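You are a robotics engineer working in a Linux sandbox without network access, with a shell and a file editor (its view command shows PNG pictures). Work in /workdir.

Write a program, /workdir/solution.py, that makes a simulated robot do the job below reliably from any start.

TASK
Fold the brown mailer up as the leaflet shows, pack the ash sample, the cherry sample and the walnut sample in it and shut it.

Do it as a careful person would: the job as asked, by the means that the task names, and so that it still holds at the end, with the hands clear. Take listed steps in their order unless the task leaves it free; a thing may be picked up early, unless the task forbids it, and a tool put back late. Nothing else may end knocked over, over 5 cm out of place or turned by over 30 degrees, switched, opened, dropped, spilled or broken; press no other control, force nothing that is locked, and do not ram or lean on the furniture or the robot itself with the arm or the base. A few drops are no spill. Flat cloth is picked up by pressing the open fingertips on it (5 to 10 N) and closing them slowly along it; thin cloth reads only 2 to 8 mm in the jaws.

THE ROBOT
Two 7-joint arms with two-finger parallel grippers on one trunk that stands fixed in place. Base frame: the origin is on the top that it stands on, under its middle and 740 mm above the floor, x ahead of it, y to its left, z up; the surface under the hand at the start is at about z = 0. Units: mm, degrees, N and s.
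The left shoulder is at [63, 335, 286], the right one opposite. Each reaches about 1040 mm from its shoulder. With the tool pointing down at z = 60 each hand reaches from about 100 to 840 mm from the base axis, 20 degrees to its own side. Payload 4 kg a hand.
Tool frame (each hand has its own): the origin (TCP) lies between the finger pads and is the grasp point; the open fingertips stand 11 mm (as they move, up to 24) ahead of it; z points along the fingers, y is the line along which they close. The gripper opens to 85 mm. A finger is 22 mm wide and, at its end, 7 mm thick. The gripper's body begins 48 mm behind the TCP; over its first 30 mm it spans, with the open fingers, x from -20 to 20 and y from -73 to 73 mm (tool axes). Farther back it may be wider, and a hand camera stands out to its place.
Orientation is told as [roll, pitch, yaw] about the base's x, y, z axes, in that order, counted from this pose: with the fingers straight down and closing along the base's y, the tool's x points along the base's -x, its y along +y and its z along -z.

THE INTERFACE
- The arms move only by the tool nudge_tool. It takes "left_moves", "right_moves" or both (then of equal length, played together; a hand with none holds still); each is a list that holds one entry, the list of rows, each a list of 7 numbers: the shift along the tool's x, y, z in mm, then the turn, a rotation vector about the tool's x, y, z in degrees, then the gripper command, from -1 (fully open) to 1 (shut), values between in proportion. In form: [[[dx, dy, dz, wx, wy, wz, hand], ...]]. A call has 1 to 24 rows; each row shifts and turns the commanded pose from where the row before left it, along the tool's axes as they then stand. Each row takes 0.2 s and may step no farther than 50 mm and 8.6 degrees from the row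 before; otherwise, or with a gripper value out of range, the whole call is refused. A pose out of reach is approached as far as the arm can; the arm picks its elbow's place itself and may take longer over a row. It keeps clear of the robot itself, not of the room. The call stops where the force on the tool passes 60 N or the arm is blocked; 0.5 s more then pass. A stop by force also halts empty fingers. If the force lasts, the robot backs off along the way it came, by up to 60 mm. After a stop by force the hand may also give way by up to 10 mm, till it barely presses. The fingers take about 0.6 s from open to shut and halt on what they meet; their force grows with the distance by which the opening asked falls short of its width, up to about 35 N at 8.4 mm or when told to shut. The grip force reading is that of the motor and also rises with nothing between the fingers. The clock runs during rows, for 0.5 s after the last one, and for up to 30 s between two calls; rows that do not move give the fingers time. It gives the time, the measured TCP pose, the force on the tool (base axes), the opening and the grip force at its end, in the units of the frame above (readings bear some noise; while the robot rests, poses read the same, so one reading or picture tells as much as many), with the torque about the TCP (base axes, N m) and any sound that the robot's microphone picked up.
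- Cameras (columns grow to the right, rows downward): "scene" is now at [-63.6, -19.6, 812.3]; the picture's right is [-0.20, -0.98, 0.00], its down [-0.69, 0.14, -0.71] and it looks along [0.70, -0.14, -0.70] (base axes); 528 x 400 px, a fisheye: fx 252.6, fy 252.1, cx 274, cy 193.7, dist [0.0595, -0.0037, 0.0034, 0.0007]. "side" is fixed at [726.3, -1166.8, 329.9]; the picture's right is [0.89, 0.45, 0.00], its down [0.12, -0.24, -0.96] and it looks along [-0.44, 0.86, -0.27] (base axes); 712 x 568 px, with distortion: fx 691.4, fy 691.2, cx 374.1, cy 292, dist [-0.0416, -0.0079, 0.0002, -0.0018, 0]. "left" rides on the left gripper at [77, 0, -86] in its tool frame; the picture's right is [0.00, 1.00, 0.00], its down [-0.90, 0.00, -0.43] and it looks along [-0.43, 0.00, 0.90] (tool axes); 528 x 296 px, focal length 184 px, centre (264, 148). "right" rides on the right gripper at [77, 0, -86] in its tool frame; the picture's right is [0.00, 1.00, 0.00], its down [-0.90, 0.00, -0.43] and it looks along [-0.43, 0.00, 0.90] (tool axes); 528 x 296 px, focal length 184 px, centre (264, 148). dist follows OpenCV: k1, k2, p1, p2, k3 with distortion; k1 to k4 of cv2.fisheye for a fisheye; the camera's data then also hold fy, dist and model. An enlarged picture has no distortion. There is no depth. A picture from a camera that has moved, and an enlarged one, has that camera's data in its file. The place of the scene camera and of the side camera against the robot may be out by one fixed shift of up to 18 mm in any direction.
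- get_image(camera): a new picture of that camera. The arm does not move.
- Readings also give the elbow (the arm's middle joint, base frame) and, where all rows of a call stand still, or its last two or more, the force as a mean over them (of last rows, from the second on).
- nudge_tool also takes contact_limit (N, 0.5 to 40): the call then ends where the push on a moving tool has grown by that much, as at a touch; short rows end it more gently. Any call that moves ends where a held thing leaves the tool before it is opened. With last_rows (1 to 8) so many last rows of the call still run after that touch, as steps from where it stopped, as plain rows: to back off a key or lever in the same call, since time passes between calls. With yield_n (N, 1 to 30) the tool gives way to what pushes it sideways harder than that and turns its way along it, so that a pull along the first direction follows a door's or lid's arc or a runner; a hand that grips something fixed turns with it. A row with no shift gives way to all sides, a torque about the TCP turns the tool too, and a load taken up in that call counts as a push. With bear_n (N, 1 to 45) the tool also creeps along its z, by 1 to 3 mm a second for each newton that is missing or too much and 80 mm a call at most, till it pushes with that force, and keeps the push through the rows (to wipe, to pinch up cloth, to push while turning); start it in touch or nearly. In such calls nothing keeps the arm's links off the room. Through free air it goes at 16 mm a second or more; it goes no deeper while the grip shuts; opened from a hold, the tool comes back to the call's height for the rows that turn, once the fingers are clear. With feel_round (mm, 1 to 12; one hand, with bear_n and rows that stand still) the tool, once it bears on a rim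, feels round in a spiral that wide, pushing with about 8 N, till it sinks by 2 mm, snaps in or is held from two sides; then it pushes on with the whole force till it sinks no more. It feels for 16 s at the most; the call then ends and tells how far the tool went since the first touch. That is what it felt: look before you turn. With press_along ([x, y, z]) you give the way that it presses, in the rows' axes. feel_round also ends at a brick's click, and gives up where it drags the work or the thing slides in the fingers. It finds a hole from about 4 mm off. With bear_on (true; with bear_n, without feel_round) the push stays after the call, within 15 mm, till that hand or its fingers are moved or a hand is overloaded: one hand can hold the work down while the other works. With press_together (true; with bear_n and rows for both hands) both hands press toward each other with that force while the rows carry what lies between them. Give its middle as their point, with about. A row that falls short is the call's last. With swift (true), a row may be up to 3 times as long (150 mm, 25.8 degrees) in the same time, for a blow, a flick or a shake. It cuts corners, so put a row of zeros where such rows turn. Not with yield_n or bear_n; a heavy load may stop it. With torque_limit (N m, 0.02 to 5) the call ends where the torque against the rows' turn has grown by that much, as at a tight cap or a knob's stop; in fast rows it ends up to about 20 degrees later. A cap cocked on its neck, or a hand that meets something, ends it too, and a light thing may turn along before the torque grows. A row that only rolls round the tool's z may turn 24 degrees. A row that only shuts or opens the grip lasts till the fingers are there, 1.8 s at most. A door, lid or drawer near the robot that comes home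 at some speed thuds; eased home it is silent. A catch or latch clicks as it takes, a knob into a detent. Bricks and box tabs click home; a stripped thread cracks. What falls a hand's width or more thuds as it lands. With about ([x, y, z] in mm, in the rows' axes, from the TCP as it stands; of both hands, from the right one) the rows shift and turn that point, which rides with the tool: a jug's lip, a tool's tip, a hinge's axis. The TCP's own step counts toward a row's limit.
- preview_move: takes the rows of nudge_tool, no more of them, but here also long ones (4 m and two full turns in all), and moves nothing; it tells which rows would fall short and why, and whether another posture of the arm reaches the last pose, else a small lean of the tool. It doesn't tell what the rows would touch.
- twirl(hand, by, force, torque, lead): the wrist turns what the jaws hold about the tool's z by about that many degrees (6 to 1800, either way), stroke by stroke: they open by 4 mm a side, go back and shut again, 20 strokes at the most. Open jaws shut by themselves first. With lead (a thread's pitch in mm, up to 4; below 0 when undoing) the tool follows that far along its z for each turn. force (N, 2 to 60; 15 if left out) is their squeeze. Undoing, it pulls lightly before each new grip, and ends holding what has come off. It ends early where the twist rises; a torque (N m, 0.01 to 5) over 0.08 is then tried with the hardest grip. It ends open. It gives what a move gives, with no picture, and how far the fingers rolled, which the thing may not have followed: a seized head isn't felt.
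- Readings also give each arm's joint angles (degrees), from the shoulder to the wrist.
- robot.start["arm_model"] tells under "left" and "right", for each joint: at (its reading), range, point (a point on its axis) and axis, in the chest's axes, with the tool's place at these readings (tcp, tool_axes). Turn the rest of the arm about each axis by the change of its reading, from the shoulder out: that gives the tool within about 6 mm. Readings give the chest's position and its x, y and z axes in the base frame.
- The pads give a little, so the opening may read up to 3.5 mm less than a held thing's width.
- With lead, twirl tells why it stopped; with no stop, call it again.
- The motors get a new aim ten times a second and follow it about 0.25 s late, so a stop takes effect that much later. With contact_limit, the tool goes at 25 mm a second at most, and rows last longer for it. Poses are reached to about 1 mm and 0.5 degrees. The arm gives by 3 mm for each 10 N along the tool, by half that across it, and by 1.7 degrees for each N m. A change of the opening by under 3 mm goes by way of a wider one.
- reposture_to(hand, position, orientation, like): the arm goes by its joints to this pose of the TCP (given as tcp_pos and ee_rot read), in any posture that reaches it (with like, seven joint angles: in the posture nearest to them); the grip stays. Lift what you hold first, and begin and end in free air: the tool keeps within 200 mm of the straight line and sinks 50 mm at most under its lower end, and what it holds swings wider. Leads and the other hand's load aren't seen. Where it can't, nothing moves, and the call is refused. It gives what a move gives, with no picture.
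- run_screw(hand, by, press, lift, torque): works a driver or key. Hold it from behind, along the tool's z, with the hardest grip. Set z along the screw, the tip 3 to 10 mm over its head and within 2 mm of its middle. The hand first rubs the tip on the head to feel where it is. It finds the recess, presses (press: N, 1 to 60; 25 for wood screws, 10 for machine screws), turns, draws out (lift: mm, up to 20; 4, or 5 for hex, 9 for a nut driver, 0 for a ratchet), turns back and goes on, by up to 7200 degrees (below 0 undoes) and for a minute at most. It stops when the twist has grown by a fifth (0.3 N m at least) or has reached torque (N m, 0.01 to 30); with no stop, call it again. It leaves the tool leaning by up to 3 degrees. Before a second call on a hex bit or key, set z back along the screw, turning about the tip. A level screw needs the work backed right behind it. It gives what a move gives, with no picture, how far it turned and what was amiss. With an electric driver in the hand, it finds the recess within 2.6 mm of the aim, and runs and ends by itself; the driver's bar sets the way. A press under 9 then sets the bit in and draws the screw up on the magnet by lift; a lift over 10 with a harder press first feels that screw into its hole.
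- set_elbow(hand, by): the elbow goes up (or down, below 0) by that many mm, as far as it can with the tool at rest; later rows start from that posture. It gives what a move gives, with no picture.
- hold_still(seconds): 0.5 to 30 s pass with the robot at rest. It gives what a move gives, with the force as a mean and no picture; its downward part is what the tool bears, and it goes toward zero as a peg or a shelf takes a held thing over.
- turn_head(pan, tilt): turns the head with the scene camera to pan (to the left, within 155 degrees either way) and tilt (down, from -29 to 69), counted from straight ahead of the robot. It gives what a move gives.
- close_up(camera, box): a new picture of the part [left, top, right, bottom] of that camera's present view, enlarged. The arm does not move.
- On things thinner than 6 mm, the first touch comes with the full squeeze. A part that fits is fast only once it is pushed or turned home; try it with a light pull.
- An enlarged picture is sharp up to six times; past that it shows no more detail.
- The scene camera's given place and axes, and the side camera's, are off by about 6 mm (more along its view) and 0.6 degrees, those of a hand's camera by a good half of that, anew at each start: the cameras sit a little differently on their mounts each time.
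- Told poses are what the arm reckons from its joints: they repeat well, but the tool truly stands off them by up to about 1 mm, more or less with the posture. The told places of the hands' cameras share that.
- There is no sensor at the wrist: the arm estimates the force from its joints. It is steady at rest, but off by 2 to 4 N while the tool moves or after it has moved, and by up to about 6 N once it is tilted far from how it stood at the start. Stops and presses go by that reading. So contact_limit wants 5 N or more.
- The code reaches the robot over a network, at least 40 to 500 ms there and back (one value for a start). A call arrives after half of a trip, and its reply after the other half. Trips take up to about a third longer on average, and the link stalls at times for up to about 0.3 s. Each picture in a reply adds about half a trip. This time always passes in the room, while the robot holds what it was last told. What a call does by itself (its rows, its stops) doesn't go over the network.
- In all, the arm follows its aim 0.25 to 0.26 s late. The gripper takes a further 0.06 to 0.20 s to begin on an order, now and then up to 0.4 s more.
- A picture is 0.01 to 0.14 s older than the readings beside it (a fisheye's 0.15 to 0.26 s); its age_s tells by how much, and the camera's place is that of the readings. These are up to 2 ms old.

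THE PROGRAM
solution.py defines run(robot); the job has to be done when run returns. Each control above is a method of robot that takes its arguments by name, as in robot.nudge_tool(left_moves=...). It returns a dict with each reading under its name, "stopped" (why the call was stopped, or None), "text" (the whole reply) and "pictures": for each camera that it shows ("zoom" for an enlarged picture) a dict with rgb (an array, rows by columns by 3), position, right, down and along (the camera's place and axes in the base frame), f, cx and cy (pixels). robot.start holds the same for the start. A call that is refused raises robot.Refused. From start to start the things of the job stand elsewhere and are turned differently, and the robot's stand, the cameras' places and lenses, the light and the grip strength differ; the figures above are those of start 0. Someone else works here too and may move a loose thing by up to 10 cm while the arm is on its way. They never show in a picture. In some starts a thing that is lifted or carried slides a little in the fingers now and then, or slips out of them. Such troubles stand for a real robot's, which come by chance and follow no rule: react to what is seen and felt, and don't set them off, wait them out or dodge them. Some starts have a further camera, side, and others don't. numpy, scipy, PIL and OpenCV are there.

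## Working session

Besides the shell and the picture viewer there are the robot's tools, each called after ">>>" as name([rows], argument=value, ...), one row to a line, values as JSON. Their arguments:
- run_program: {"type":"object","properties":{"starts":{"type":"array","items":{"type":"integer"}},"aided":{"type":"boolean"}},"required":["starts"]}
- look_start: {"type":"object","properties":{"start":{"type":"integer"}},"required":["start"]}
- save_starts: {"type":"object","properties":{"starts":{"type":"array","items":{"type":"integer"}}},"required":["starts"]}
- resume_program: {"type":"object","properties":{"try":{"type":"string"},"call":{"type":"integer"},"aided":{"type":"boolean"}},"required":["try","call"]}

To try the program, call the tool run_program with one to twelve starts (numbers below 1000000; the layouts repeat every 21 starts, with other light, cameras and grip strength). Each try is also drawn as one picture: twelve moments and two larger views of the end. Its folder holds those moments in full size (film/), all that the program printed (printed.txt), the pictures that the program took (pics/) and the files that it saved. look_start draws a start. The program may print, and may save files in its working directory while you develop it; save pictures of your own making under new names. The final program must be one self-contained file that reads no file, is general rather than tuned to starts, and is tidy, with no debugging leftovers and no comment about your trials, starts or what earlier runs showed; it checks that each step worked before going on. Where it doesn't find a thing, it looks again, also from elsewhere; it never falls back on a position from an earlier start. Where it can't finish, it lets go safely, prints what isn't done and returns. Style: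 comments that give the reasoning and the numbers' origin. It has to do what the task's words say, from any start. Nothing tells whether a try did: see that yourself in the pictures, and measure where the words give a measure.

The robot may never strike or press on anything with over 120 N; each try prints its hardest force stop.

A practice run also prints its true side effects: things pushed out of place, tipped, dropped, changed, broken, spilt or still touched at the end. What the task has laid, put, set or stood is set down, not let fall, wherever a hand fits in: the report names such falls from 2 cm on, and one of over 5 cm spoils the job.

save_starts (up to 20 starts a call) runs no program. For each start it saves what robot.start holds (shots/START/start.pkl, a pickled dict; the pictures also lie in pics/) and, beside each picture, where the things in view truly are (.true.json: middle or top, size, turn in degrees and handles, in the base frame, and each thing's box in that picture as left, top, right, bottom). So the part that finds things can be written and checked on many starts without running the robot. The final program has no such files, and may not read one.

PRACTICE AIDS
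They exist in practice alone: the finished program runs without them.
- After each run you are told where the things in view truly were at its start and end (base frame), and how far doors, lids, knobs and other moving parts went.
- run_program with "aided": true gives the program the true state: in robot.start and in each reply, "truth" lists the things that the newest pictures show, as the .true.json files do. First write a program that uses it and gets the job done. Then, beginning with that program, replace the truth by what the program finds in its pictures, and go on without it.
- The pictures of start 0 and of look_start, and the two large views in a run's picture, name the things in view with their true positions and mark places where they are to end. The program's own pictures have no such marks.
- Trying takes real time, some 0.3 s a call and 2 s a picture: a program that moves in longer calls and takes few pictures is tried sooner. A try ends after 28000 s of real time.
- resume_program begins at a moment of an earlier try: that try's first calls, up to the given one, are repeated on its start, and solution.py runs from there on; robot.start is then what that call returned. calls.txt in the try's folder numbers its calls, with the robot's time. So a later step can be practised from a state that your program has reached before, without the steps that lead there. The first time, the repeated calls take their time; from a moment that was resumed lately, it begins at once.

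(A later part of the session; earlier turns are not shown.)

>>> run_program(starts=[0,1,2,3,4,5,6,7], aided=true)

```text
start 0: the program ran to its end; ended at 981 s after 500 calls; force stops 0; side effects: none; picture: runs/058_start0/film.png
truly, at the start (base frame, mm): brown mailer middle [239.0, -404.0, 2.0], turned -21.0 degrees; ash sample middle [667.0, -482.0, 8.0], turned 148.0 degrees; brown mailer inside top [241.0, -400.0, 3.0], turned -21.0 degrees; cherry sample middle [419.0, -668.0, 8.0], turned 150.0 degrees; walnut sample middle [563.0, -633.0, 8.0], turned -171.0 degrees; leaflet middle [559.0, -108.0, 133.0], turned -45.0 degrees; brown mailer right wall top middle [404.0, -466.0, 2.0], turned to 0.0 degrees (shut 90.0, open 0.0); brown mailer right inner wall middle [439.0, -480.0, 2.0], turned to 0.0 degrees (shut 90.0, open 0.0); brown mailer right outer wall middle [368.0, -453.0, 2.0], turned to 0.0 degrees (shut 90.0, open 0.0); brown mailer right back ear middle [392.0, -361.0, 2.0], turned to 0.0 degrees (shut 90.0, open 0.0); brown mailer right front ear middle [325.0, -538.0, 2.0], turned to -0.0 degrees (shut 90.0, open 0.0); brown mailer right lid wing middle [417.0, -267.0, 2.0], turned to 0.0 degrees (shut 90.0, open 0.0); brown mailer back wall middle [274.0, -314.0, 2.0], turned to -0.0 degrees (shut 90.0, open 0.0); brown mailer front wall middle [205.0, -493.0, 2.0], turned to 0.0 degrees (shut 90.0, open 0.0); brown mailer tuck flap middle [339.0, -141.0, 2.0], turned to -0.0 degrees (shut 90.0, open 0.0); brown mailer lid middle [307.0, -226.0, 2.0], turned to -0.0 degrees (shut 90.0, open 0.0)
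truly, at the end (base frame, mm): brown mailer middle [462.0, -423.0, 2.0], turned 89.0 degrees; ash sample middle [457.0, -363.0, 11.0], turned 180.0 degrees; brown mailer inside top [458.0, -423.0, 3.0], turned 89.0 degrees; cherry sample middle [458.0, -482.0, 11.0], turned 180.0 degrees; walnut sample middle [461.0, -423.0, 11.0], turned 179.0 degrees; brown mailer right wall top middle [463.0, -323.0, 71.0], turned to 86.9 degrees (shut 90.0, open 0.0); brown mailer lid middle [455.0, -423.0, 70.0], turned to 94.6 degrees (shut 90.0, open 0.0); leaflet middle [559.0, -108.0, 133.0], turned -45.0 degrees; brown mailer right outer wall middle [463.0, -320.0, 36.0], turned to 89.6 degrees (shut 90.0, open 0.0); brown mailer right lid wing middle [456.0, -331.0, 45.0], turned to 89.9 degrees (shut 90.0, open 0.0); brown mailer right front ear middle [500.0, -323.0, 37.0], turned to 89.5 degrees (shut 90.0, open 0.0); brown mailer right inner wall middle [463.0, -327.0, 37.0], turned to 92.5 degrees (shut 90.0, open 0.0); brown mailer right back ear middle [426.0, -323.0, 37.0], turned to 89.5 degrees (shut 90.0, open 0.0); brown mailer left wall top middle [461.0, -523.0, 71.0], turned to 82.9 degrees (shut 90.0, open 0.0); brown mailer tuck flap middle [518.0, -424.0, 40.0], turned to 83.9 degrees (shut 90.0, open 0.0); brown mailer front wall middle [527.0, -424.0, 36.0], turned to 84.6 degrees (shut 90.0, open 0.0)
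truly, parts that move: brown mailer right wall top turns from 90 (shut) to 0 (open) degrees: 0 at the start, -0.1 to 91.3 on the way, 86.9 at the end; brown mailer right inner wall turns from 90 (shut) to 0 (open) degrees: 0 at the start, -0.1 to 130.1 on the way, 92.5 at the end; brown mailer right outer wall turns from 90 (shut) to 0 (open) degrees: 0 at the start, 0 to 90.6 on the way, 89.6 at the end; brown mailer right back ear turns from 90 (shut) to 0 (open) degrees: 0 at the start, -47.8 to 152.4 on the way, 89.5 at the end; brown mailer right front ear turns from 90 (shut) to 0 (open) degrees: -0 at the start, -20.1 to 153.2 on the way, 89.5 at the end; brown mailer right lid wing turns from 90 (shut) to 0 (open) degrees: 0 at the start, -0.6 to 151.5 on the way, 89.9 at the end; brown mailer back wall turns from 90 (shut) to 0 (open) degrees: -0 at the start, -0 to 152 on the way, 85.2 at the end; brown mailer front wall turns from 90 (shut) to 0 (open) degrees: 0 at the start, 0 to 143.7 on the way, 84.6 at the end

start 1: the program ran to its end; ended at 41 s after 40 calls; force stops 0; side effects: none; picture: runs/058_start1/film.png
truly, at the start (base frame, mm): brown mailer middle [292.0, -469.0, 2.0], turned -57.0 degrees; ash sample middle [479.0, -772.0, 8.0], turned 53.0 degrees; brown mailer inside top [295.0, -467.0, 3.0], turned -57.0 degrees; cherry sample middle [510.0, -609.0, 8.0], turned -65.0 degrees; walnut sample middle [672.0, -452.0, 8.0], turned -139.0 degrees; brown mailer right inner wall middle [409.0, -647.0, 2.0], turned to 0.0 degrees (shut 90.0, open 0.0); brown mailer right wall top middle [389.0, -616.0, 2.0], turned to 0.0 degrees (shut 90.0, open 0.0); brown mailer right outer wall middle [368.0, -584.0,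 2.0], turned to 0.0 degrees (shut 90.0, open 0.0); brown mailer right back ear middle [441.0, -523.0, 2.0], turned to 0.0 degrees (shut 90.0, open 0.0); brown mailer right front ear middle [283.0, -627.0, 2.0], turned to -0.0 degrees (shut 90.0, open 0.0); brown mailer right lid wing middle [516.0, -462.0, 2.0], turned to 0.0 degrees (shut 90.0, open 0.0); brown mailer back wall middle [372.0, -416.0, 2.0], turned to -0.0 degrees (shut 90.0, open 0.0); brown mailer front wall middle [212.0, -521.0, 2.0], turned to 0.0 degrees (shut 90.0, open 0.0); leaflet middle [582.0, -104.0, 133.0], turned -43.0 degrees; brown mailer lid middle [451.0, -364.0, 2.0], turned to -0.0 degrees (shut 90.0, open 0.0); brown mailer left lid wing middle [387.0, -266.0, 2.0], turned to 0.0 degrees (shut 90.0, open 0.0)
truly, at the end (base frame, mm): brown mailer middle [292.0, -469.0, 2.0], turned -57.0 degrees; ash sample middle [479.0, -772.0, 8.0], turned 53.0 degrees; brown mailer inside top [295.0, -467.0, 3.0], turned -57.0 degrees; cherry sample middle [510.0, -609.0, 8.0], turned -65.0 degrees; walnut sample middle [672.0, -452.0, 8.0], turned -139.0 degrees; brown mailer back wall middle [372.0, -416.0, 2.0], turned to -0.0 degrees (shut 90.0, open 0.0); brown mailer lid middle [451.0, -364.0, 2.0], turned to -0.0 degrees (shut 90.0, open 0.0); brown mailer right lid wing middle [516.0, -462.0, 2.0], turned to 0.0 degrees (shut 90.0, open 0.0); brown mailer right back ear middle [441.0, -523.0, 2.0], turned to 0.0 degrees (shut 90.0, open 0.0); brown mailer tuck flap middle [527.0, -314.0, 2.0], turned to -0.0 degrees (shut 90.0, open 0.0); brown mailer left lid wing middle [387.0, -266.0, 2.0], turned to 0.0 degrees (shut 90.0, open 0.0); brown mailer left back ear middle [301.0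, -310.0, 2.0], turned to 0.0 degrees (shut 90.0, open 0.0); brown mailer right outer wall middle [368.0, -584.0, 2.0], turned to 0.0 degrees (shut 90.0, open 0.0); brown mailer left inner wall middle [175.0, -291.0, 2.0], turned to 0.0 degrees (shut 90.0, open 0.0); brown mailer right wall top middle [389.0, -616.0, 2.0], turned to 0.0 degrees (shut 90.0, open 0.0); leaflet middle [582.0, -104.0, 133.0], turned -43.0 degrees
truly, parts that move: brown mailer right inner wall turns from 90 (shut) to 0 (open) degrees: 0 at the start, 0 to 0 on the way, 0 at the end; brown mailer right wall top turns from 90 (shut) to 0 (open) degrees: 0 at the start, 0 to 0 on the way, 0 at the end; brown mailer right outer wall turns from 90 (shut) to 0 (open) degrees: 0 at the start, 0 to 0 on the way, 0 at the end; brown mailer right back ear turns from 90 (shut) to 0 (open) degrees: 0 at the start, 0 to 0 on the way, 0 at the end; brown mailer right front ear turns from 90 (shut) to 0 (open) degrees: -0 at the start, -0 to -0 on the way, -0 at the end; brown mailer right lid wing turns from 90 (shut) to 0 (open) degrees: 0 at the start, 0 to 0 on the way, 0 at the end; brown mailer back wall turns from 90 (shut) to 0 (open) degrees: -0 at the start, -0 to -0 on the way, -0 at the end; brown mailer front wall turns from 90 (shut) to 0 (open) degrees: 0 at the start, 0 to 0 on the way, 0 at the end

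start 2: the program ran to its end; ended at 876 s after 531 calls; force stops 0; side effects: none; picture: runs/058_start2/film.png
truly, at the start (base frame, mm): brown mailer middle [192.0, -204.0, 2.0], turned -111.0 degrees; ash sample middle [377.0, -560.0, 8.0], turned 95.0 degrees; brown mailer inside top [196.0, -205.0, 3.0], turned -111.0 degrees; cherry sample middle [274.0, -473.0, 8.0], turned 91.0 degrees; walnut sample middle [543.0, -425.0, 8.0], turned 22.0 degrees; leaflet middle [495.0, -13.0, 133.0], turned -44.0 degrees; brown mailer left lid wing middle [412.0, -160.0, 2.0], turned to 0.0 degrees (shut 90.0, open 0.0); brown mailer left back ear middle [325.0, -117.0, 2.0], turned to 0.0 degrees (shut 90.0, open 0.0); brown mailer left inner wall middle [267.0, -4.0, 2.0], turned to 0.0 degrees (shut 90.0, open 0.0); brown mailer left wall top middle [254.0, -39.0, 2.0], turned to 0.0 degrees (shut 90.0, open 0.0); brown mailer lid middle [370.0, -270.0, 2.0], turned to -0.0 degrees (shut 90.0, open 0.0); brown mailer left outer wall middle [240.0, -75.0, 2.0], turned to 0.0 degrees (shut 90.0, open 0.0); brown mailer tuck flap middle [455.0, -302.0, 2.0], turned to -0.0 degrees (shut 90.0, open 0.0); brown mailer back wall middle [282.0, -237.0, 2.0], turned to -0.0 degrees (shut 90.0, open 0.0); brown mailer right lid wing middle [330.0, -381.0, 2.0], turned to 0.0 degrees (shut 90.0, open 0.0); brown mailer left front ear middle [148.0, -51.0, 2.0], turned to -0.0 degrees (shut 90.0, open 0.0)
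truly, at the end (base frame, mm): brown mailer middle [461.0, -424.0, 2.0], turned 88.0 degrees; ash sample middle [457.0, -366.0, 11.0], turned 179.0 degrees; brown mailer inside top [457.0, -424.0, 3.0], turned 88.0 degrees; cherry sample middle [452.0, -479.0, 11.0], turned 177.0 degrees; walnut sample middle [455.0, -423.0, 11.0], turned -1.0 degrees; brown mailer right wall top middle [464.0, -324.0, 71.0], turned to 87.6 degrees (shut 90.0, open 0.0); brown mailer lid middle [454.0, -424.0, 69.0], turned to 95.7 degrees (shut 90.0, open 0.0); brown mailer right outer wall middle [464.0, -320.0, 36.0], turned to 89.6 degrees (shut 90.0, open 0.0); brown mailer right front ear middle [501.0, -325.0, 37.0], turned to 89.5 degrees (shut 90.0, open 0.0); brown mailer right inner wall middle [464.0, -327.0, 37.0], turned to 91.8 degrees (shut 90.0, open 0.0); brown mailer right lid wing middle [457.0, -333.0, 43.0], turned to 92.4 degrees (shut 90.0, open 0.0); brown mailer right back ear middle [428.0, -323.0, 37.0], turned to 89.5 degrees (shut 90.0, open 0.0); brown mailer left wall top middle [458.0, -524.0, 71.0], turned to 83.5 degrees (shut 90.0, open 0.0); brown mailer tuck flap middle [517.0, -426.0, 37.0], turned to 83.1 degrees (shut 90.0, open 0.0); brown mailer front wall middle [525.0, -426.0, 36.0], turned to 84.7 degrees (shut 90.0, open 0.0); brown mailer left lid wing middle [451.0, -514.0, 43.0], turned to 92.4 degrees (shut 90.0, open 0.0)
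truly, parts that move: brown mailer left lid wing turns from 90 (shut) to 0 (open) degrees: 0 at the start, -0.1 to 156.1 on the way, 92.4 at the end; brown mailer left back ear turns from 90 (shut) to 0 (open) degrees: 0 at the start, -52.9 to 153.2 on the way, 89.5 at the end; brown mailer left inner wall turns from 90 (shut) to 0 (open) degrees: 0 at the start, 0 to 128.8 on the way, 95.8 at the end; brown mailer left wall top turns from 90 (shut) to 0 (open) degrees: 0 at the start, -0.4 to 90.9 on the way, 83.5 at the end; brown mailer lid turns from 90 (shut) to 0 (open) degrees: -0 at the start, -74.8 to 95.7 on the way, 95.7 at the end; brown mailer left outer wall turns from 90 (shut) to 0 (open) degrees: 0 at the start, -0.1 to 90.7 on the way, 89.6 at the end; brown mailer tuck flap turns from 90 (shut) to 0 (open) degrees: -0 at the start, -0 to 103 on the way, 83.1 at the end; brown mailer back wall turns from 90 (shut) to 0 (open) degrees: -0 at the start, -0 to 153.4 on the way, 85.5 at the end

start 3: the program ran to its end; ended at 784 s after 488 calls; force stops 0; side effects: none; picture: runs/058_start3/film.png
truly, at the start (base frame, mm): brown mailer middle [316.0, -347.0, 2.0], turned 12.0 degrees; ash sample middle [402.0, -606.0, 8.0], turned 107.0 degrees; brown mailer inside top [315.0, -343.0, 3.0], turned 12.0 degrees; cherry sample middle [571.0, -634.0, 8.0], turned 70.0 degrees; walnut sample middle [623.0, -475.0, 8.0], turned 19.0 degrees; leaflet middle [549.0, -62.0, 133.0], turned -44.0 degrees; brown mailer right front ear middle [460.0, -412.0, 2.0], turned to -0.0 degrees (shut 90.0, open 0.0); brown mailer front wall middle [336.0, -440.0, 2.0], turned to 0.0 degrees (shut 90.0, open 0.0); brown mailer right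 lid wing middle [390.0, -135.0, 2.0], turned to 0.0 degrees (shut 90.0, open 0.0); brown mailer right back ear middle [420.0, -227.0, 2.0], turned to 0.0 degrees (shut 90.0, open 0.0); brown mailer left front ear middle [211.0, -466.0, 2.0], turned to -0.0 degrees (shut 90.0, open 0.0); brown mailer right outer wall middle [450.0, -318.0, 2.0], turned to 0.0 degrees (shut 90.0, open 0.0); brown mailer right wall top middle [487.0, -310.0, 2.0], turned to 0.0 degrees (shut 90.0, open 0.0); brown mailer right inner wall middle [524.0, -302.0, 2.0], turned to 0.0 degrees (shut 90.0, open 0.0); brown mailer tuck flap middle [256.0, -72.0, 2.0], turned to -0.0 degrees (shut 90.0, open 0.0); brown mailer lid middle [275.0, -161.0, 2.0], turned to -0.0 degrees (shut 90.0, open 0.0)
truly, at the end (base frame, mm): brown mailer middle [462.0, -426.0, 2.0], turned 89.0 degrees; ash sample middle [458.0, -376.0, 11.0], turned 178.0 degrees; brown mailer inside top [458.0, -426.0, 3.0], turned 89.0 degrees; cherry sample middle [459.0, -481.0, 11.0], turned 179.0 degrees; walnut sample middle [462.0, -427.0, 11.0], turned -1.0 degrees; brown mailer right wall top middle [464.0, -326.0, 71.0], turned to 87.6 degrees (shut 90.0, open 0.0); brown mailer lid middle [456.0, -426.0, 69.0], turned to 95.3 degrees (shut 90.0, open 0.0); brown mailer right outer wall middle [464.0, -322.0, 36.0], turned to 89.6 degrees (shut 90.0, open 0.0); brown mailer right front ear middle [501.0, -326.0, 37.0], turned to 89.5 degrees (shut 90.0, open 0.0); brown mailer right lid wing middle [458.0, -334.0, 43.0], turned to 89.5 degrees (shut 90.0, open 0.0); brown mailer right inner wall middle [464.0, -329.0, 37.0], turned to 91.8 degrees (shut 90.0, open 0.0); brown mailer right back ear middle [428.0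, -325.0, 36.0], turned to 89.5 degrees (shut 90.0, open 0.0); brown mailer left wall top middle [461.0, -526.0, 71.0], turned to 85.8 degrees (shut 90.0, open 0.0); brown mailer tuck flap middle [518.0, -427.0, 36.0], turned to 83.7 degrees (shut 90.0, open 0.0); brown mailer front wall middle [527.0, -427.0, 36.0], turned to 84.7 degrees (shut 90.0, open 0.0); leaflet middle [549.0, -62.0, 133.0], turned -44.0 degrees
truly, parts that move: brown mailer right front ear turns from 90 (shut) to 0 (open) degrees: -0 at the start, -18.8 to 155.1 on the way, 89.5 at the end; brown mailer front wall turns from 90 (shut) to 0 (open) degrees: 0 at the start, -0.1 to 143.3 on the way, 84.7 at the end; brown mailer right lid wing turns from 90 (shut) to 0 (open) degrees: 0 at the start, -0.1 to 151.4 on the way, 89.5 at the end; brown mailer right back ear turns from 90 (shut) to 0 (open) degrees: 0 at the start, -50.4 to 153.5 on the way, 89.5 at the end; brown mailer left front ear turns from 90 (shut) to 0 (open) degrees: -0 at the start, -18.8 to 149.4 on the way, 89.5 at the end; brown mailer right outer wall turns from 90 (shut) to 0 (open) degrees: 0 at the start, 0 to 90.7 on the way, 89.6 at the end; brown mailer right wall top turns from 90 (shut) to 0 (open) degrees: 0 at the start, -0.1 to 91.9 on the way, 87.6 at the end; brown mailer right inner wall turns from 90 (shut) to 0 (open) degrees: 0 at the start, -0.1 to 131.1 on the way, 91.8 at the end

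start 4: the program ran to its end; ended at 414 s after 229 calls; force stops 1, the hardest at 60 N; side effects: sample box right inner is still touched; picture: runs/058_start4/film.png
truly, at the start (base frame, mm): brown mailer middle [315.0, -347.0, 2.0], turned 89.0 degrees; ash sample middle [493.0, -685.0, 8.0], turned -119.0 degrees; brown mailer inside top [311.0, -347.0, 3.0], turned 89.0 degrees; cherry sample middle [687.0, -565.0, 8.0], turned 4.0 degrees; walnut sample middle [568.0, -421.0, 8.0], turned 159.0 degrees; brown mailer left front ear middle [407.0, -476.0, 2.0], turned to -0.0 degrees (shut 90.0, open 0.0); brown mailer front wall middle [411.0, -349.0, 2.0], turned to 0.0 degrees (shut 90.0, open 0.0); brown mailer left outer wall middle [313.0, -485.0, 2.0], turned to 0.0 degrees (shut 90.0, open 0.0); brown mailer left wall top middle [312.0, -523.0, 2.0], turned to 0.0 degrees (shut 90.0, open 0.0); brown mailer left inner wall middle [311.0, -560.0, 2.0], turned to 0.0 degrees (shut 90.0, open 0.0); leaflet middle [581.0, -117.0, 133.0], turned -43.0 degrees; brown mailer right inner wall middle [319.0, -134.0, 2.0], turned to 0.0 degrees (shut 90.0, open 0.0); brown mailer left back ear middle [218.0, -473.0, 2.0], turned to 0.0 degrees (shut 90.0, open 0.0); brown mailer right wall top middle [319.0, -171.0, 2.0], turned to 0.0 degrees (shut 90.0, open 0.0); brown mailer right front ear middle [412.0, -221.0, 2.0], turned to -0.0 degrees (shut 90.0, open 0.0); brown mailer back wall middle [219.0, -345.0, 2.0], turned to -0.0 degrees (shut 90.0, open 0.0)
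truly, at the end (base frame, mm): brown mailer middle [399.0, -372.0, 2.0], turned 120.0 degrees; ash sample middle [493.0, -685.0, 8.0], turned -119.0 degrees; brown mailer inside top [396.0, -374.0, 3.0], turned 120.0 degrees; cherry sample middle [687.0, -565.0, 8.0], turned 4.0 degrees; walnut sample middle [662.0, -474.0, 8.0], turned -135.0 degrees; brown mailer right wall top middle [346.0, -280.0, 73.0], turned to 39.2 degrees (shut 90.0, open 0.0); brown mailer right inner wall middle [360.0, -304.0, 54.0], turned to 95.5 degrees (shut 90.0, open 0.0); brown mailer right outer wall middle [346.0, -281.0, 36.0], turned to 85.3 degrees (shut 90.0, open 0.0); brown mailer right back ear middle [317.0, -304.0, 37.0], turned to 88.8 degrees (shut 90.0, open 0.0); brown mailer right front ear middle [381.0, -267.0, 37.0], turned to 88.8 degrees (shut 90.0, open 0.0); brown mailer back wall middle [343.0, -405.0, 36.0], turned to 84.8 degrees (shut 90.0, open 0.0); brown mailer right lid wing middle [245.0, -326.0, 113.0], turned to 0.0 degrees (shut 90.0, open 0.0); brown mailer front wall middle [455.0, -340.0, 36.0], turned to 84.8 degrees (shut 90.0, open 0.0); brown mailer lid middle [304.0, -427.0, 113.0], turned to -39.6 degrees (shut 90.0, open 0.0); brown mailer tuck flap middle [258.0, -454.0, 184.0], turned to 24.6 degrees (shut 90.0, open 0.0); brown mailer left inner wall middle [447.0, -456.0, 37.0], turned to 92.8 degrees (shut 90.0, open 0.0)
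truly, parts that move: brown mailer left front ear turns from 90 (shut) to 0 (open) degrees: -0 at the start, -19.9 to 152.4 on the way, 89.5 at the end; brown mailer front wall turns from 90 (shut) to 0 (open) degrees: 0 at the start, 0 to 143.6 on the way, 84.8 at the end; brown mailer left outer wall turns from 90 (shut) to 0 (open) degrees: 0 at the start, -0.1 to 91.4 on the way, 89.6 at the end; brown mailer left wall top turns from 90 (shut) to 0 (open) degrees: 0 at the start, -0.4 to 91 on the way, 86.6 at the end; brown mailer left inner wall turns from 90 (shut) to 0 (open) degrees: 0 at the start, 0 to 128.8 on the way, 92.8 at the end; brown mailer right inner wall turns from 90 (shut) to 0 (open) degrees: 0 at the start, -0.1 to 133 on the way, 95.5 at the end; brown mailer left back ear turns from 90 (shut) to 0 (open) degrees: 0 at the start, -54 to 151.2 on the way, 89.5 at the end; brown mailer right wall top turns from 90 (shut) to 0 (open) degrees: 0 at the start, -0.2 to 59.5 on the way, 39.2 at the end

start 5: the program ran to its end; ended at 564 s after 255 calls; force stops 1, the hardest at 60 N; side effects: sample box right side is still touched; sample box right roll is still touched; sample box right inner is still touched; picture: runs/058_start5/film.png
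truly, at the start (base frame, mm): brown mailer middle [250.0, -419.0, 2.0], turned -84.0 degrees; ash sample middle [497.0, -721.0, 8.0], turned 179.0 degrees; brown mailer inside top [254.0, -418.0, 3.0], turned -84.0 degrees; cherry sample middle [435.0, -623.0, 8.0], turned -47.0 degrees; walnut sample middle [661.0, -484.0, 8.0], turned 96.0 degrees; brown mailer right back ear middle [358.0, -535.0, 2.0], turned to 0.0 degrees (shut 90.0, open 0.0); brown mailer right lid wing middle [452.0, -515.0, 2.0], turned to 0.0 degrees (shut 90.0, open 0.0); leaflet middle [581.0, -106.0, 133.0], turned -46.0 degrees; brown mailer right outer wall middle [265.0, -556.0, 2.0], turned to 0.0 degrees (shut 90.0, open 0.0); brown mailer right wall top middle [269.0, -594.0, 2.0], turned to 0.0 degrees (shut 90.0, open 0.0); brown mailer right inner wall middle [273.0, -631.0, 2.0], turned to 0.0 degrees (shut 90.0, open 0.0); brown mailer back wall middle [345.0, -408.0, 2.0], turned to -0.0 degrees (shut 90.0, open 0.0); brown mailer lid middle [439.0, -398.0, 2.0], turned to -0.0 degrees (shut 90.0, open 0.0); brown mailer tuck flap middle [529.0, -388.0, 2.0], turned to -0.0 degrees (shut 90.0, open 0.0); brown mailer left inner wall middle [227.0, -207.0, 2.0], turned to 0.0 degrees (shut 90.0, open 0.0); brown mailer left back ear middle [330.0, -282.0, 2.0], turned to 0.0 degrees (shut 90.0, open 0.0)
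truly, at the end (base frame, mm): brown mailer middle [399.0, -372.0, 2.0], turned 119.0 degrees; ash sample middle [497.0, -721.0, 8.0], turned 179.0 degrees; brown mailer inside top [396.0, -374.0, 3.0], turned 119.0 degrees; cherry sample middle [442.0, -628.0, 8.0], turned 43.0 degrees; walnut sample middle [654.0, -486.0, 8.0], turned -135.0 degrees; brown mailer right inner wall middle [359.0, -300.0, 64.0], turned to 112.3 degrees (shut 90.0, open 0.0); brown mailer right wall top middle [344.0, -272.0, 73.0], turned to 8.7 degrees (shut 90.0, open 0.0); brown mailer right outer wall middle [347.0, -277.0, 36.0], turned to 81.2 degrees (shut 90.0, open 0.0); brown mailer right back ear middle [318.0, -301.0, 37.0], turned to 88.2 degrees (shut 90.0, open 0.0); brown mailer right front ear middle [383.0, -266.0, 37.0], turned to 88.2 degrees (shut 90.0, open 0.0); brown mailer back wall middle [342.0, -403.0, 36.0], turned to 84.8 degrees (shut 90.0, open 0.0); brown mailer right lid wing middle [245.0, -322.0, 113.0], turned to 0.0 degrees (shut 90.0, open 0.0); brown mailer front wall middle [456.0, -341.0, 36.0], turned to 84.7 degrees (shut 90.0, open 0.0); brown mailer lid middle [303.0, -425.0, 113.0], turned to -39.8 degrees (shut 90.0, open 0.0); brown mailer tuck flap middle [257.0, -450.0, 184.0], turned to 25.7 degrees (shut 90.0, open 0.0); brown mailer left wall top middle [447.0, -460.0, 71.0], turned to 88.7 degrees (shut 90.0, open 0.0)
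truly, parts that move: brown mailer right back ear turns from 90 (shut) to 0 (open) degrees: 0 at the start, -54.5 to 154.3 on the way, 88.2 at the end; brown mailer right lid wing turns from 90 (shut) to 0 (open) degrees: 0 at the start, 0 to 0.1 on the way, 0 at the end; brown mailer right outer wall turns from 90 (shut) to 0 (open) degrees: 0 at the start, 0 to 90.5 on the way, 81.2 at the end; brown mailer right wall top turns from 90 (shut) to 0 (open) degrees: 0 at the start, 0 to 12.3 on the way, 8.7 at the end; brown mailer right inner wall turns from 90 (shut) to 0 (open) degrees: 0 at the start, 0 to 133.6 on the way, 112.3 at the end; brown mailer back wall turns from 90 (shut) to 0 (open) degrees: -0 at the start, -0 to 153.8 on the way, 84.8 at the end; brown mailer lid turns from 90 (shut) to 0 (open) degrees: -0 at the start, -75.7 to 22.7 on the way, -39.8 at the end; brown mailer tuck flap turns from 90 (shut) to 0 (open) degrees: -0 at the start, -0 to 65.3 on the way, 25.7 at the end

start 6: the program ran to its end; ended at 188 s after 108 calls; force stops 1, the hardest at 60 N; side effects: none; picture: runs/058_start6/film.png
truly, at the start (base frame, mm): brown mailer middle [288.0, -393.0, 2.0], turned -80.0 degrees; ash sample middle [420.0, -694.0, 8.0], turned 10.0 degrees; brown mailer inside top [292.0, -392.0, 3.0], turned -80.0 degrees; cherry sample middle [515.0, -591.0, 8.0], turned -83.0 degrees; walnut sample middle [635.0, -537.0, 8.0], turned 85.0 degrees; leaflet middle [589.0, -114.0, 133.0], turned -46.0 degrees; brown mailer right back ear middle [403.0, -502.0, 2.0], turned to 0.0 degrees (shut 90.0, open 0.0); brown mailer right lid wing middle [496.0, -476.0, 2.0], turned to 0.0 degrees (shut 90.0, open 0.0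); brown mailer right inner wall middle [325.0, -602.0, 2.0], turned to 0.0 degrees (shut 90.0, open 0.0); brown mailer right wall top middle [318.0, -566.0, 2.0], turned to 0.0 degrees (shut 90.0, open 0.0); brown mailer left inner wall middle [251.0, -183.0, 2.0], turned to 0.0 degrees (shut 90.0, open 0.0); brown mailer right outer wall middle [312.0, -529.0, 2.0], turned to 0.0 degrees (shut 90.0, open 0.0); brown mailer left back ear middle [359.0, -251.0, 2.0], turned to 0.0 degrees (shut 90.0, open 0.0); brown mailer left wall top middle [257.0, -219.0, 2.0], turned to 0.0 degrees (shut 90.0, open 0.0); brown mailer left lid wing middle [455.0, -243.0, 2.0], turned to 0.0 degrees (shut 90.0, open 0.0); brown mailer left outer wall middle [264.0, -257.0, 2.0], turned to 0.0 degrees (shut 90.0, open 0.0)
truly, at the end (base frame, mm): brown mailer middle [335.0, -289.0, 2.0], turned 150.0 degrees; ash sample middle [420.0, -694.0, 8.0], turned 10.0 degrees; brown mailer inside top [333.0, -293.0, 3.0], turned 150.0 degrees; cherry sample middle [506.0, -606.0, 8.0], turned 45.0 degrees; walnut sample middle [635.0, -537.0, 8.0], turned 85.0 degrees; brown mailer front wall middle [366.0, -233.0, 36.0], turned to 84.7 degrees (shut 90.0, open 0.0); brown mailer left front ear middle [479.0, -293.0, 34.0], turned to -7.8 degrees (shut 90.0, open 0.0); brown mailer tuck flap middle [196.0, -534.0, 2.0], turned to 0.8 degrees (shut 90.0, open 0.0); brown mailer left outer wall middle [455.0, -357.0, 2.0], turned to 0.1 degrees (shut 90.0, open 0.0); brown mailer lid middle [241.0, -455.0, 2.0], turned to -0.0 degrees (shut 90.0, open 0.0); brown mailer left lid wing middle [343.0, -513.0, 2.0], turned to 0.1 degrees (shut 90.0, open 0.0); brown mailer left wall top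 middle [488.0, -376.0, 2.0], turned to 0.2 degrees (shut 90.0, open 0.0); brown mailer right front ear middle [257.0, -167.0, 34.0], turned to -7.8 degrees (shut 90.0, open 0.0); brown mailer back wall middle [287.0, -373.0, 2.0], turned to 0.0 degrees (shut 90.0, open 0.0); brown mailer left back ear middle [399.0, -435.0, 2.0], turned to 0.3 degrees (shut 90.0, open 0.0); brown mailer left inner wall middle [520.0, -394.0, 2.0], turned to 0.1 degrees (shut 90.0, open 0.0)
truly, parts that move: brown mailer right back ear turns from 90 (shut) to 0 (open) degrees: 0 at the start, 0 to 0.1 on the way, 0 at the end; brown mailer right lid wing turns from 90 (shut) to 0 (open) degrees: 0 at the start, 0 to 0.1 on the way, 0.1 at the end; brown mailer right inner wall turns from 90 (shut) to 0 (open) degrees: 0 at the start, 0 to 0 on the way, -0 at the end; brown mailer right wall top turns from 90 (shut) to 0 (open) degrees: 0 at the start, 0 to 0 on the way, -0 at the end; brown mailer left inner wall turns from 90 (shut) to 0 (open) degrees: 0 at the start, 0 to 0.1 on the way, 0.1 at the end; brown mailer right outer wall turns from 90 (shut) to 0 (open) degrees: 0 at the start, 0 to 0.4 on the way, 0 at the end; brown mailer left back ear turns from 90 (shut) to 0 (open) degrees: 0 at the start, 0 to 0.3 on the way, 0.3 at the end; brown mailer left wall top turns from 90 (shut) to 0 (open) degrees: 0 at the start, 0 to 0.3 on the way, 0.2 at the end

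start 7: the program ran to its end; ended at 42 s after 40 calls; force stops 0; side effects: none; picture: runs/058_start7/film.png
truly, at the start (base frame, mm): brown mailer middle [252.0, -449.0, 2.0], turned -17.0 degrees; ash sample middle [477.0, -656.0, 8.0], turned -103.0 degrees; brown mailer inside top [254.0, -445.0, 3.0], turned -17.0 degrees; cherry sample middle [586.0, -574.0, 8.0], turned 127.0 degrees; walnut sample middle [685.0, -492.0, 8.0], turned -4.0 degrees; leaflet middle [595.0, -131.0, 133.0], turned -49.0 degrees; brown mailer right inner wall middle [456.0, -512.0, 2.0], turned to 0.0 degrees (shut 90.0, open 0.0); brown mailer right wall top middle [420.0, -501.0, 2.0], turned to 0.0 degrees (shut 90.0, open 0.0); brown mailer right outer wall middle [384.0, -490.0, 2.0], turned to 0.0 degrees (shut 90.0, open 0.0); brown mailer right front ear middle [346.0, -577.0, 2.0], turned to -0.0 degrees (shut 90.0, open 0.0); brown mailer right back ear middle [402.0, -396.0, 2.0], turned to 0.0 degrees (shut 90.0, open 0.0); brown mailer front wall middle [224.0, -540.0, 2.0], turned to 0.0 degrees (shut 90.0, open 0.0); brown mailer tuck flap middle [336.0, -180.0, 2.0], turned to -0.0 degrees (shut 90.0, open 0.0); brown mailer right lid wing middle [422.0, -302.0, 2.0], turned to 0.0 degrees (shut 90.0, open 0.0); brown mailer back wall middle [281.0, -357.0, 2.0], turned to -0.0 degrees (shut 90.0, open 0.0); brown mailer lid middle [309.0, -267.0, 2.0], turned to -0.0 degrees (shut 90.0, open 0.0)
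truly, at the end (base frame, mm): brown mailer middle [252.0, -449.0, 2.0], turned -17.0 degrees; ash sample middle [477.0, -656.0, 8.0], turned -103.0 degrees; brown mailer inside top [254.0, -445.0, 3.0], turned -17.0 degrees; cherry sample middle [586.0, -574.0, 8.0], turned 127.0 degrees; walnut sample middle [685.0, -492.0, 8.0], turned -4.0 degrees; brown mailer right back ear middle [402.0, -396.0, 2.0], turned to 0.0 degrees (shut 90.0, open 0.0); brown mailer right outer wall middle [384.0, -490.0, 2.0], turned to 0.0 degrees (shut 90.0, open 0.0); brown mailer right wall top middle [420.0, -501.0, 2.0], turned to 0.0 degrees (shut 90.0, open 0.0); brown mailer tuck flap middle [336.0, -180.0, 2.0], turned to -0.0 degrees (shut 90.0, open 0.0); brown mailer right inner wall middle [456.0, -512.0, 2.0], turned to 0.0 degrees (shut 90.0, open 0.0); brown mailer right lid wing middle [422.0, -302.0, 2.0], turned to 0.0 degrees (shut 90.0, open 0.0); brown mailer left lid wing middle [197.0, -231.0, 2.0], turned to 0.0 degrees (shut 90.0, open 0.0); brown mailer lid middle [309.0, -267.0, 2.0], turned to -0.0 degrees (shut 90.0, open 0.0); brown mailer back wall middle [281.0, -357.0, 2.0], turned to -0.0 degrees (shut 90.0, open 0.0); brown mailer right front ear middle [346.0, -577.0, 2.0], turned to -0.0 degrees (shut 90.0, open 0.0); leaflet middle [595.0, -131.0, 133.0], turned -49.0 degrees
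truly, parts that move: brown mailer right inner wall turns from 90 (shut) to 0 (open) degrees: 0 at the start, 0 to 0 on the way, 0 at the end; brown mailer right wall top turns from 90 (shut) to 0 (open) degrees: 0 at the start, 0 to 0 on the way, 0 at the end; brown mailer right outer wall turns from 90 (shut) to 0 (open) degrees: 0 at the start, 0 to 0 on the way, 0 at the end; brown mailer right front ear turns from 90 (shut) to 0 (open) degrees: -0 at the start, -0 to -0 on the way, -0 at the end; brown mailer right back ear turns from 90 (shut) to 0 (open) degrees: 0 at the start, 0 to 0 on the way, 0 at the end; brown mailer front wall turns from 90 (shut) to 0 (open) degrees: 0 at the start, 0 to 0 on the way, 0 at the end; brown mailer tuck flap turns from 90 (shut) to 0 (open) degrees: -0 at the start, -0 to -0 on the way, -0 at the end; brown mailer right lid wing turns from 90 (shut) to 0 (open) degrees: 0 at the start, 0 to 0 on the way, 0 at the end
```

```bash
cd /workdir; for d in runs/058_*; do echo "== $d"; grep -v "^ *File\|^    \(return\|stage\|fold\|look\|raise\|rig\|B =\)\|\^\^\|~~" $d/log.txt | tail -n 4 | cut -c1-200; done
```

```text
== runs/058_start0
shut #494 t968 q0.96/381 at 26 628 89.5 lid=96 tuc=84 | err 0.1 -0.8 -0.5 lid:96 tuc:83
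shut #500 t979 q0.92/438 at 28 627 89.4  | err -0.1 -0.9 0.4 
The mailer is folded, packed and shut.
table {'leaflet': np.float64(223.99999999999997), 'end': np.float64(952.0)} fixes {'scene': [-7.4, 12.7, -4.2, 0.1, 0.1, 0.4], 'left': [3.3, 3.7, 3.8, 0.2, 0.4, 0.1], 'right': [-0.4, 0.4, 5.5, -0.1, -
== runs/058_start1
<run_path>.Trouble: the ash sample is nowhere to be seen

Stopped: the ash sample is nowhere to be seen. Not done: bringing the blank into place; raising the front and back walls; closing the sides; packing the samples; bending the lid's wings; shutting the 
table {'leaflet': np.float64(239.99999999999997), 'end': np.float64(600.0)} fixes {'scene': [-1.2, 3.6, -6.5, 0.5, 0.1, 0.6], 'left': [-3.8, 1.2, 6.8, 0.1, -0.1, 0.2], 'right': [0.1, 3.1, 4.2, -0.3, -
== runs/058_start2
shut #525 t865 q0.90/397 at 25 626 88.4 lid=92 tuc=84 | err 0.3 0.9 0.4 lid:96 tuc:83
shut #531 t875 q0.87/471 at 26 625 88.4  | err 0.1 0.6 0.4 lid:96
The mailer is folded, packed and shut.
table {'leaflet': np.float64(241.99999999999997), 'end': np.float64(752.0)} fixes {'scene': [16.3, 4.7, -27.8, -0.1, -0.5, 0.1], 'left': [1.2, -0.4, -4.7, 0.3, -0.1, 0.1], 'right': [5.0, 2.6, -4.2, 0.
== runs/058_start3
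shut #482 t774 q0.92/362 at 27 630 88.8 lid=95 tuc=84 | err -0.7 -2.5 -0.2 lid:95 tuc:84
shut #488 t784 q0.89/404 at 27 630 88.7  | err -0.6 -2.8 -0.3 
The mailer is folded, packed and shut.
table {'leaflet': np.float64(249.99999999999997), 'end': np.float64(952.0)} fixes {'scene': [-2.1, -13.8, -11.6, 0.2, 0.0, -0.9], 'left': [1.4, 3.5, 1.8, -0.1, -0.1, 0.1], 'right': [0.3, -0.1, 3.7, -0
== runs/058_start4
Stopped: the left hand stopped short: stopped in row 11 (right hand): the force on the tool passed its limit at 60 N (the readings are from after the stop); the commanded pose is now the measured one.
   STOP #226 nudge_tool None 2.4, 8.0, 29.6, 19.2, 84.6, -107.0] left_elbow: [144.9, -62.1, 412.0] left hand out of reach, approached as far as the arm can: row 4 (row 4: the arm would meet the other 
While letting go: the left hand stopped short: out of reach
table {'leaflet': np.float64(231.99999999999997), 'end': np.float64(948.0)} fixes {'scene': [12.4, -0.7, -3.4, -0.6, -0.2, 0.3], 'left': [2.9, -1.4, -5.0, 0.1, -0.2, -0.0], 'right': [1.0, 0.2, -2.4, 0
== runs/058_start5
Stopped: the left hand stopped short: stopped in row 15 (right hand): the force on the tool passed its limit at 60 N (the readings are from after the stop); the commanded pose is now the measured one.
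   STOP #252 nudge_tool None 4.2, 5.2, 24.6, 21.8, 88.9, -106.1] left_elbow: [155.0, -64.1, 399.9] left hand out of reach, approached as far as the arm can: row 3 (row 3: the arm would meet the other 
While letting go: the left hand stopped short: out of reach
table {'leaflet': np.float64(236.00000000000003), 'end': np.float64(952.0)} fixes {'scene': [7.4, -9.2, -18.3, -0.2, -0.4, -0.2], 'left': [3.4, -0.5, 2.2, 0.1, -0.2, 0.2], 'right': [0.3, 3.1, -0.8, 0.
== runs/058_start6
<run_path>.Trouble: the right hand stopped short: stopped in row 9 (left hand): the force on the tool passed its limit at 60 N (the readings are from after the stop); the commanded pose is now the mea

Stopped: the right hand stopped short: stopped in row 9 (left hand): the force on the tool passed its limit at 60 N (the readings are from after the stop); the commanded pose is now the measured one. 
table {'leaflet': np.float64(236.00000000000003), 'end': np.float64(952.0)} fixes {'scene': [-15.0, -0.6, -10.4, -0.4, 0.3, -0.3], 'left': [0.7, -0.8, 2.5, -0.3, -0.1, 0.2], 'right': [1.2, 2.7, -3.8, 
== runs/058_start7
<run_path>.Trouble: the ash sample is nowhere to be seen

Stopped: the ash sample is nowhere to be seen. Not done: bringing the blank into place; raising the front and back walls; closing the sides; packing the samples; bending the lid's wings; shutting the 
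table {'leaflet': np.float64(222.0), 'end': np.float64(600.0)} fixes {'scene': [-4.3, -16.2, -5.5, 0.1, 0.1, 0.2], 'left': [-2.5, 1.5, 5.7, 0.2, -0.1, -0.3], 'right': [-0.5, 0.0, 5.0, 0.2, 0.0, -0.1]}
```

```bash
cd /workdir && ls runs | tail -10 && wc -l *.py && cat all.sh mk.sh
```

```text
056_start10
057_start10
058_start0
058_start1
058_start2
058_start3
058_start4
058_start5
058_start6
058_start7
   99 dry.py
   13 sh.py
   10 show_truth.py
 1874 solution.py
 1996 total
#!/bin/bash
cd /workdir; ./mk.sh c_blank h_model d_steer f_prim g_fold i_shut j_see k_job y_stub
#!/bin/bash
# usage: mk.sh name ... (dev files, without .py) ; a_geom b_arm z_dev are always included
cd /workdir; (echo "RUNID=$(date +%s)"; cat dev/a_geom.py dev/b_arm.py; for f in "$@"; do cat dev/$f.py; done; cat dev/z_dev.py) > solution.py; python3 -m py_compile solution.py
```

```bash
cd /workdir && cat k_job.py
```

```text
cat: k_job.py: No such file or directory
```

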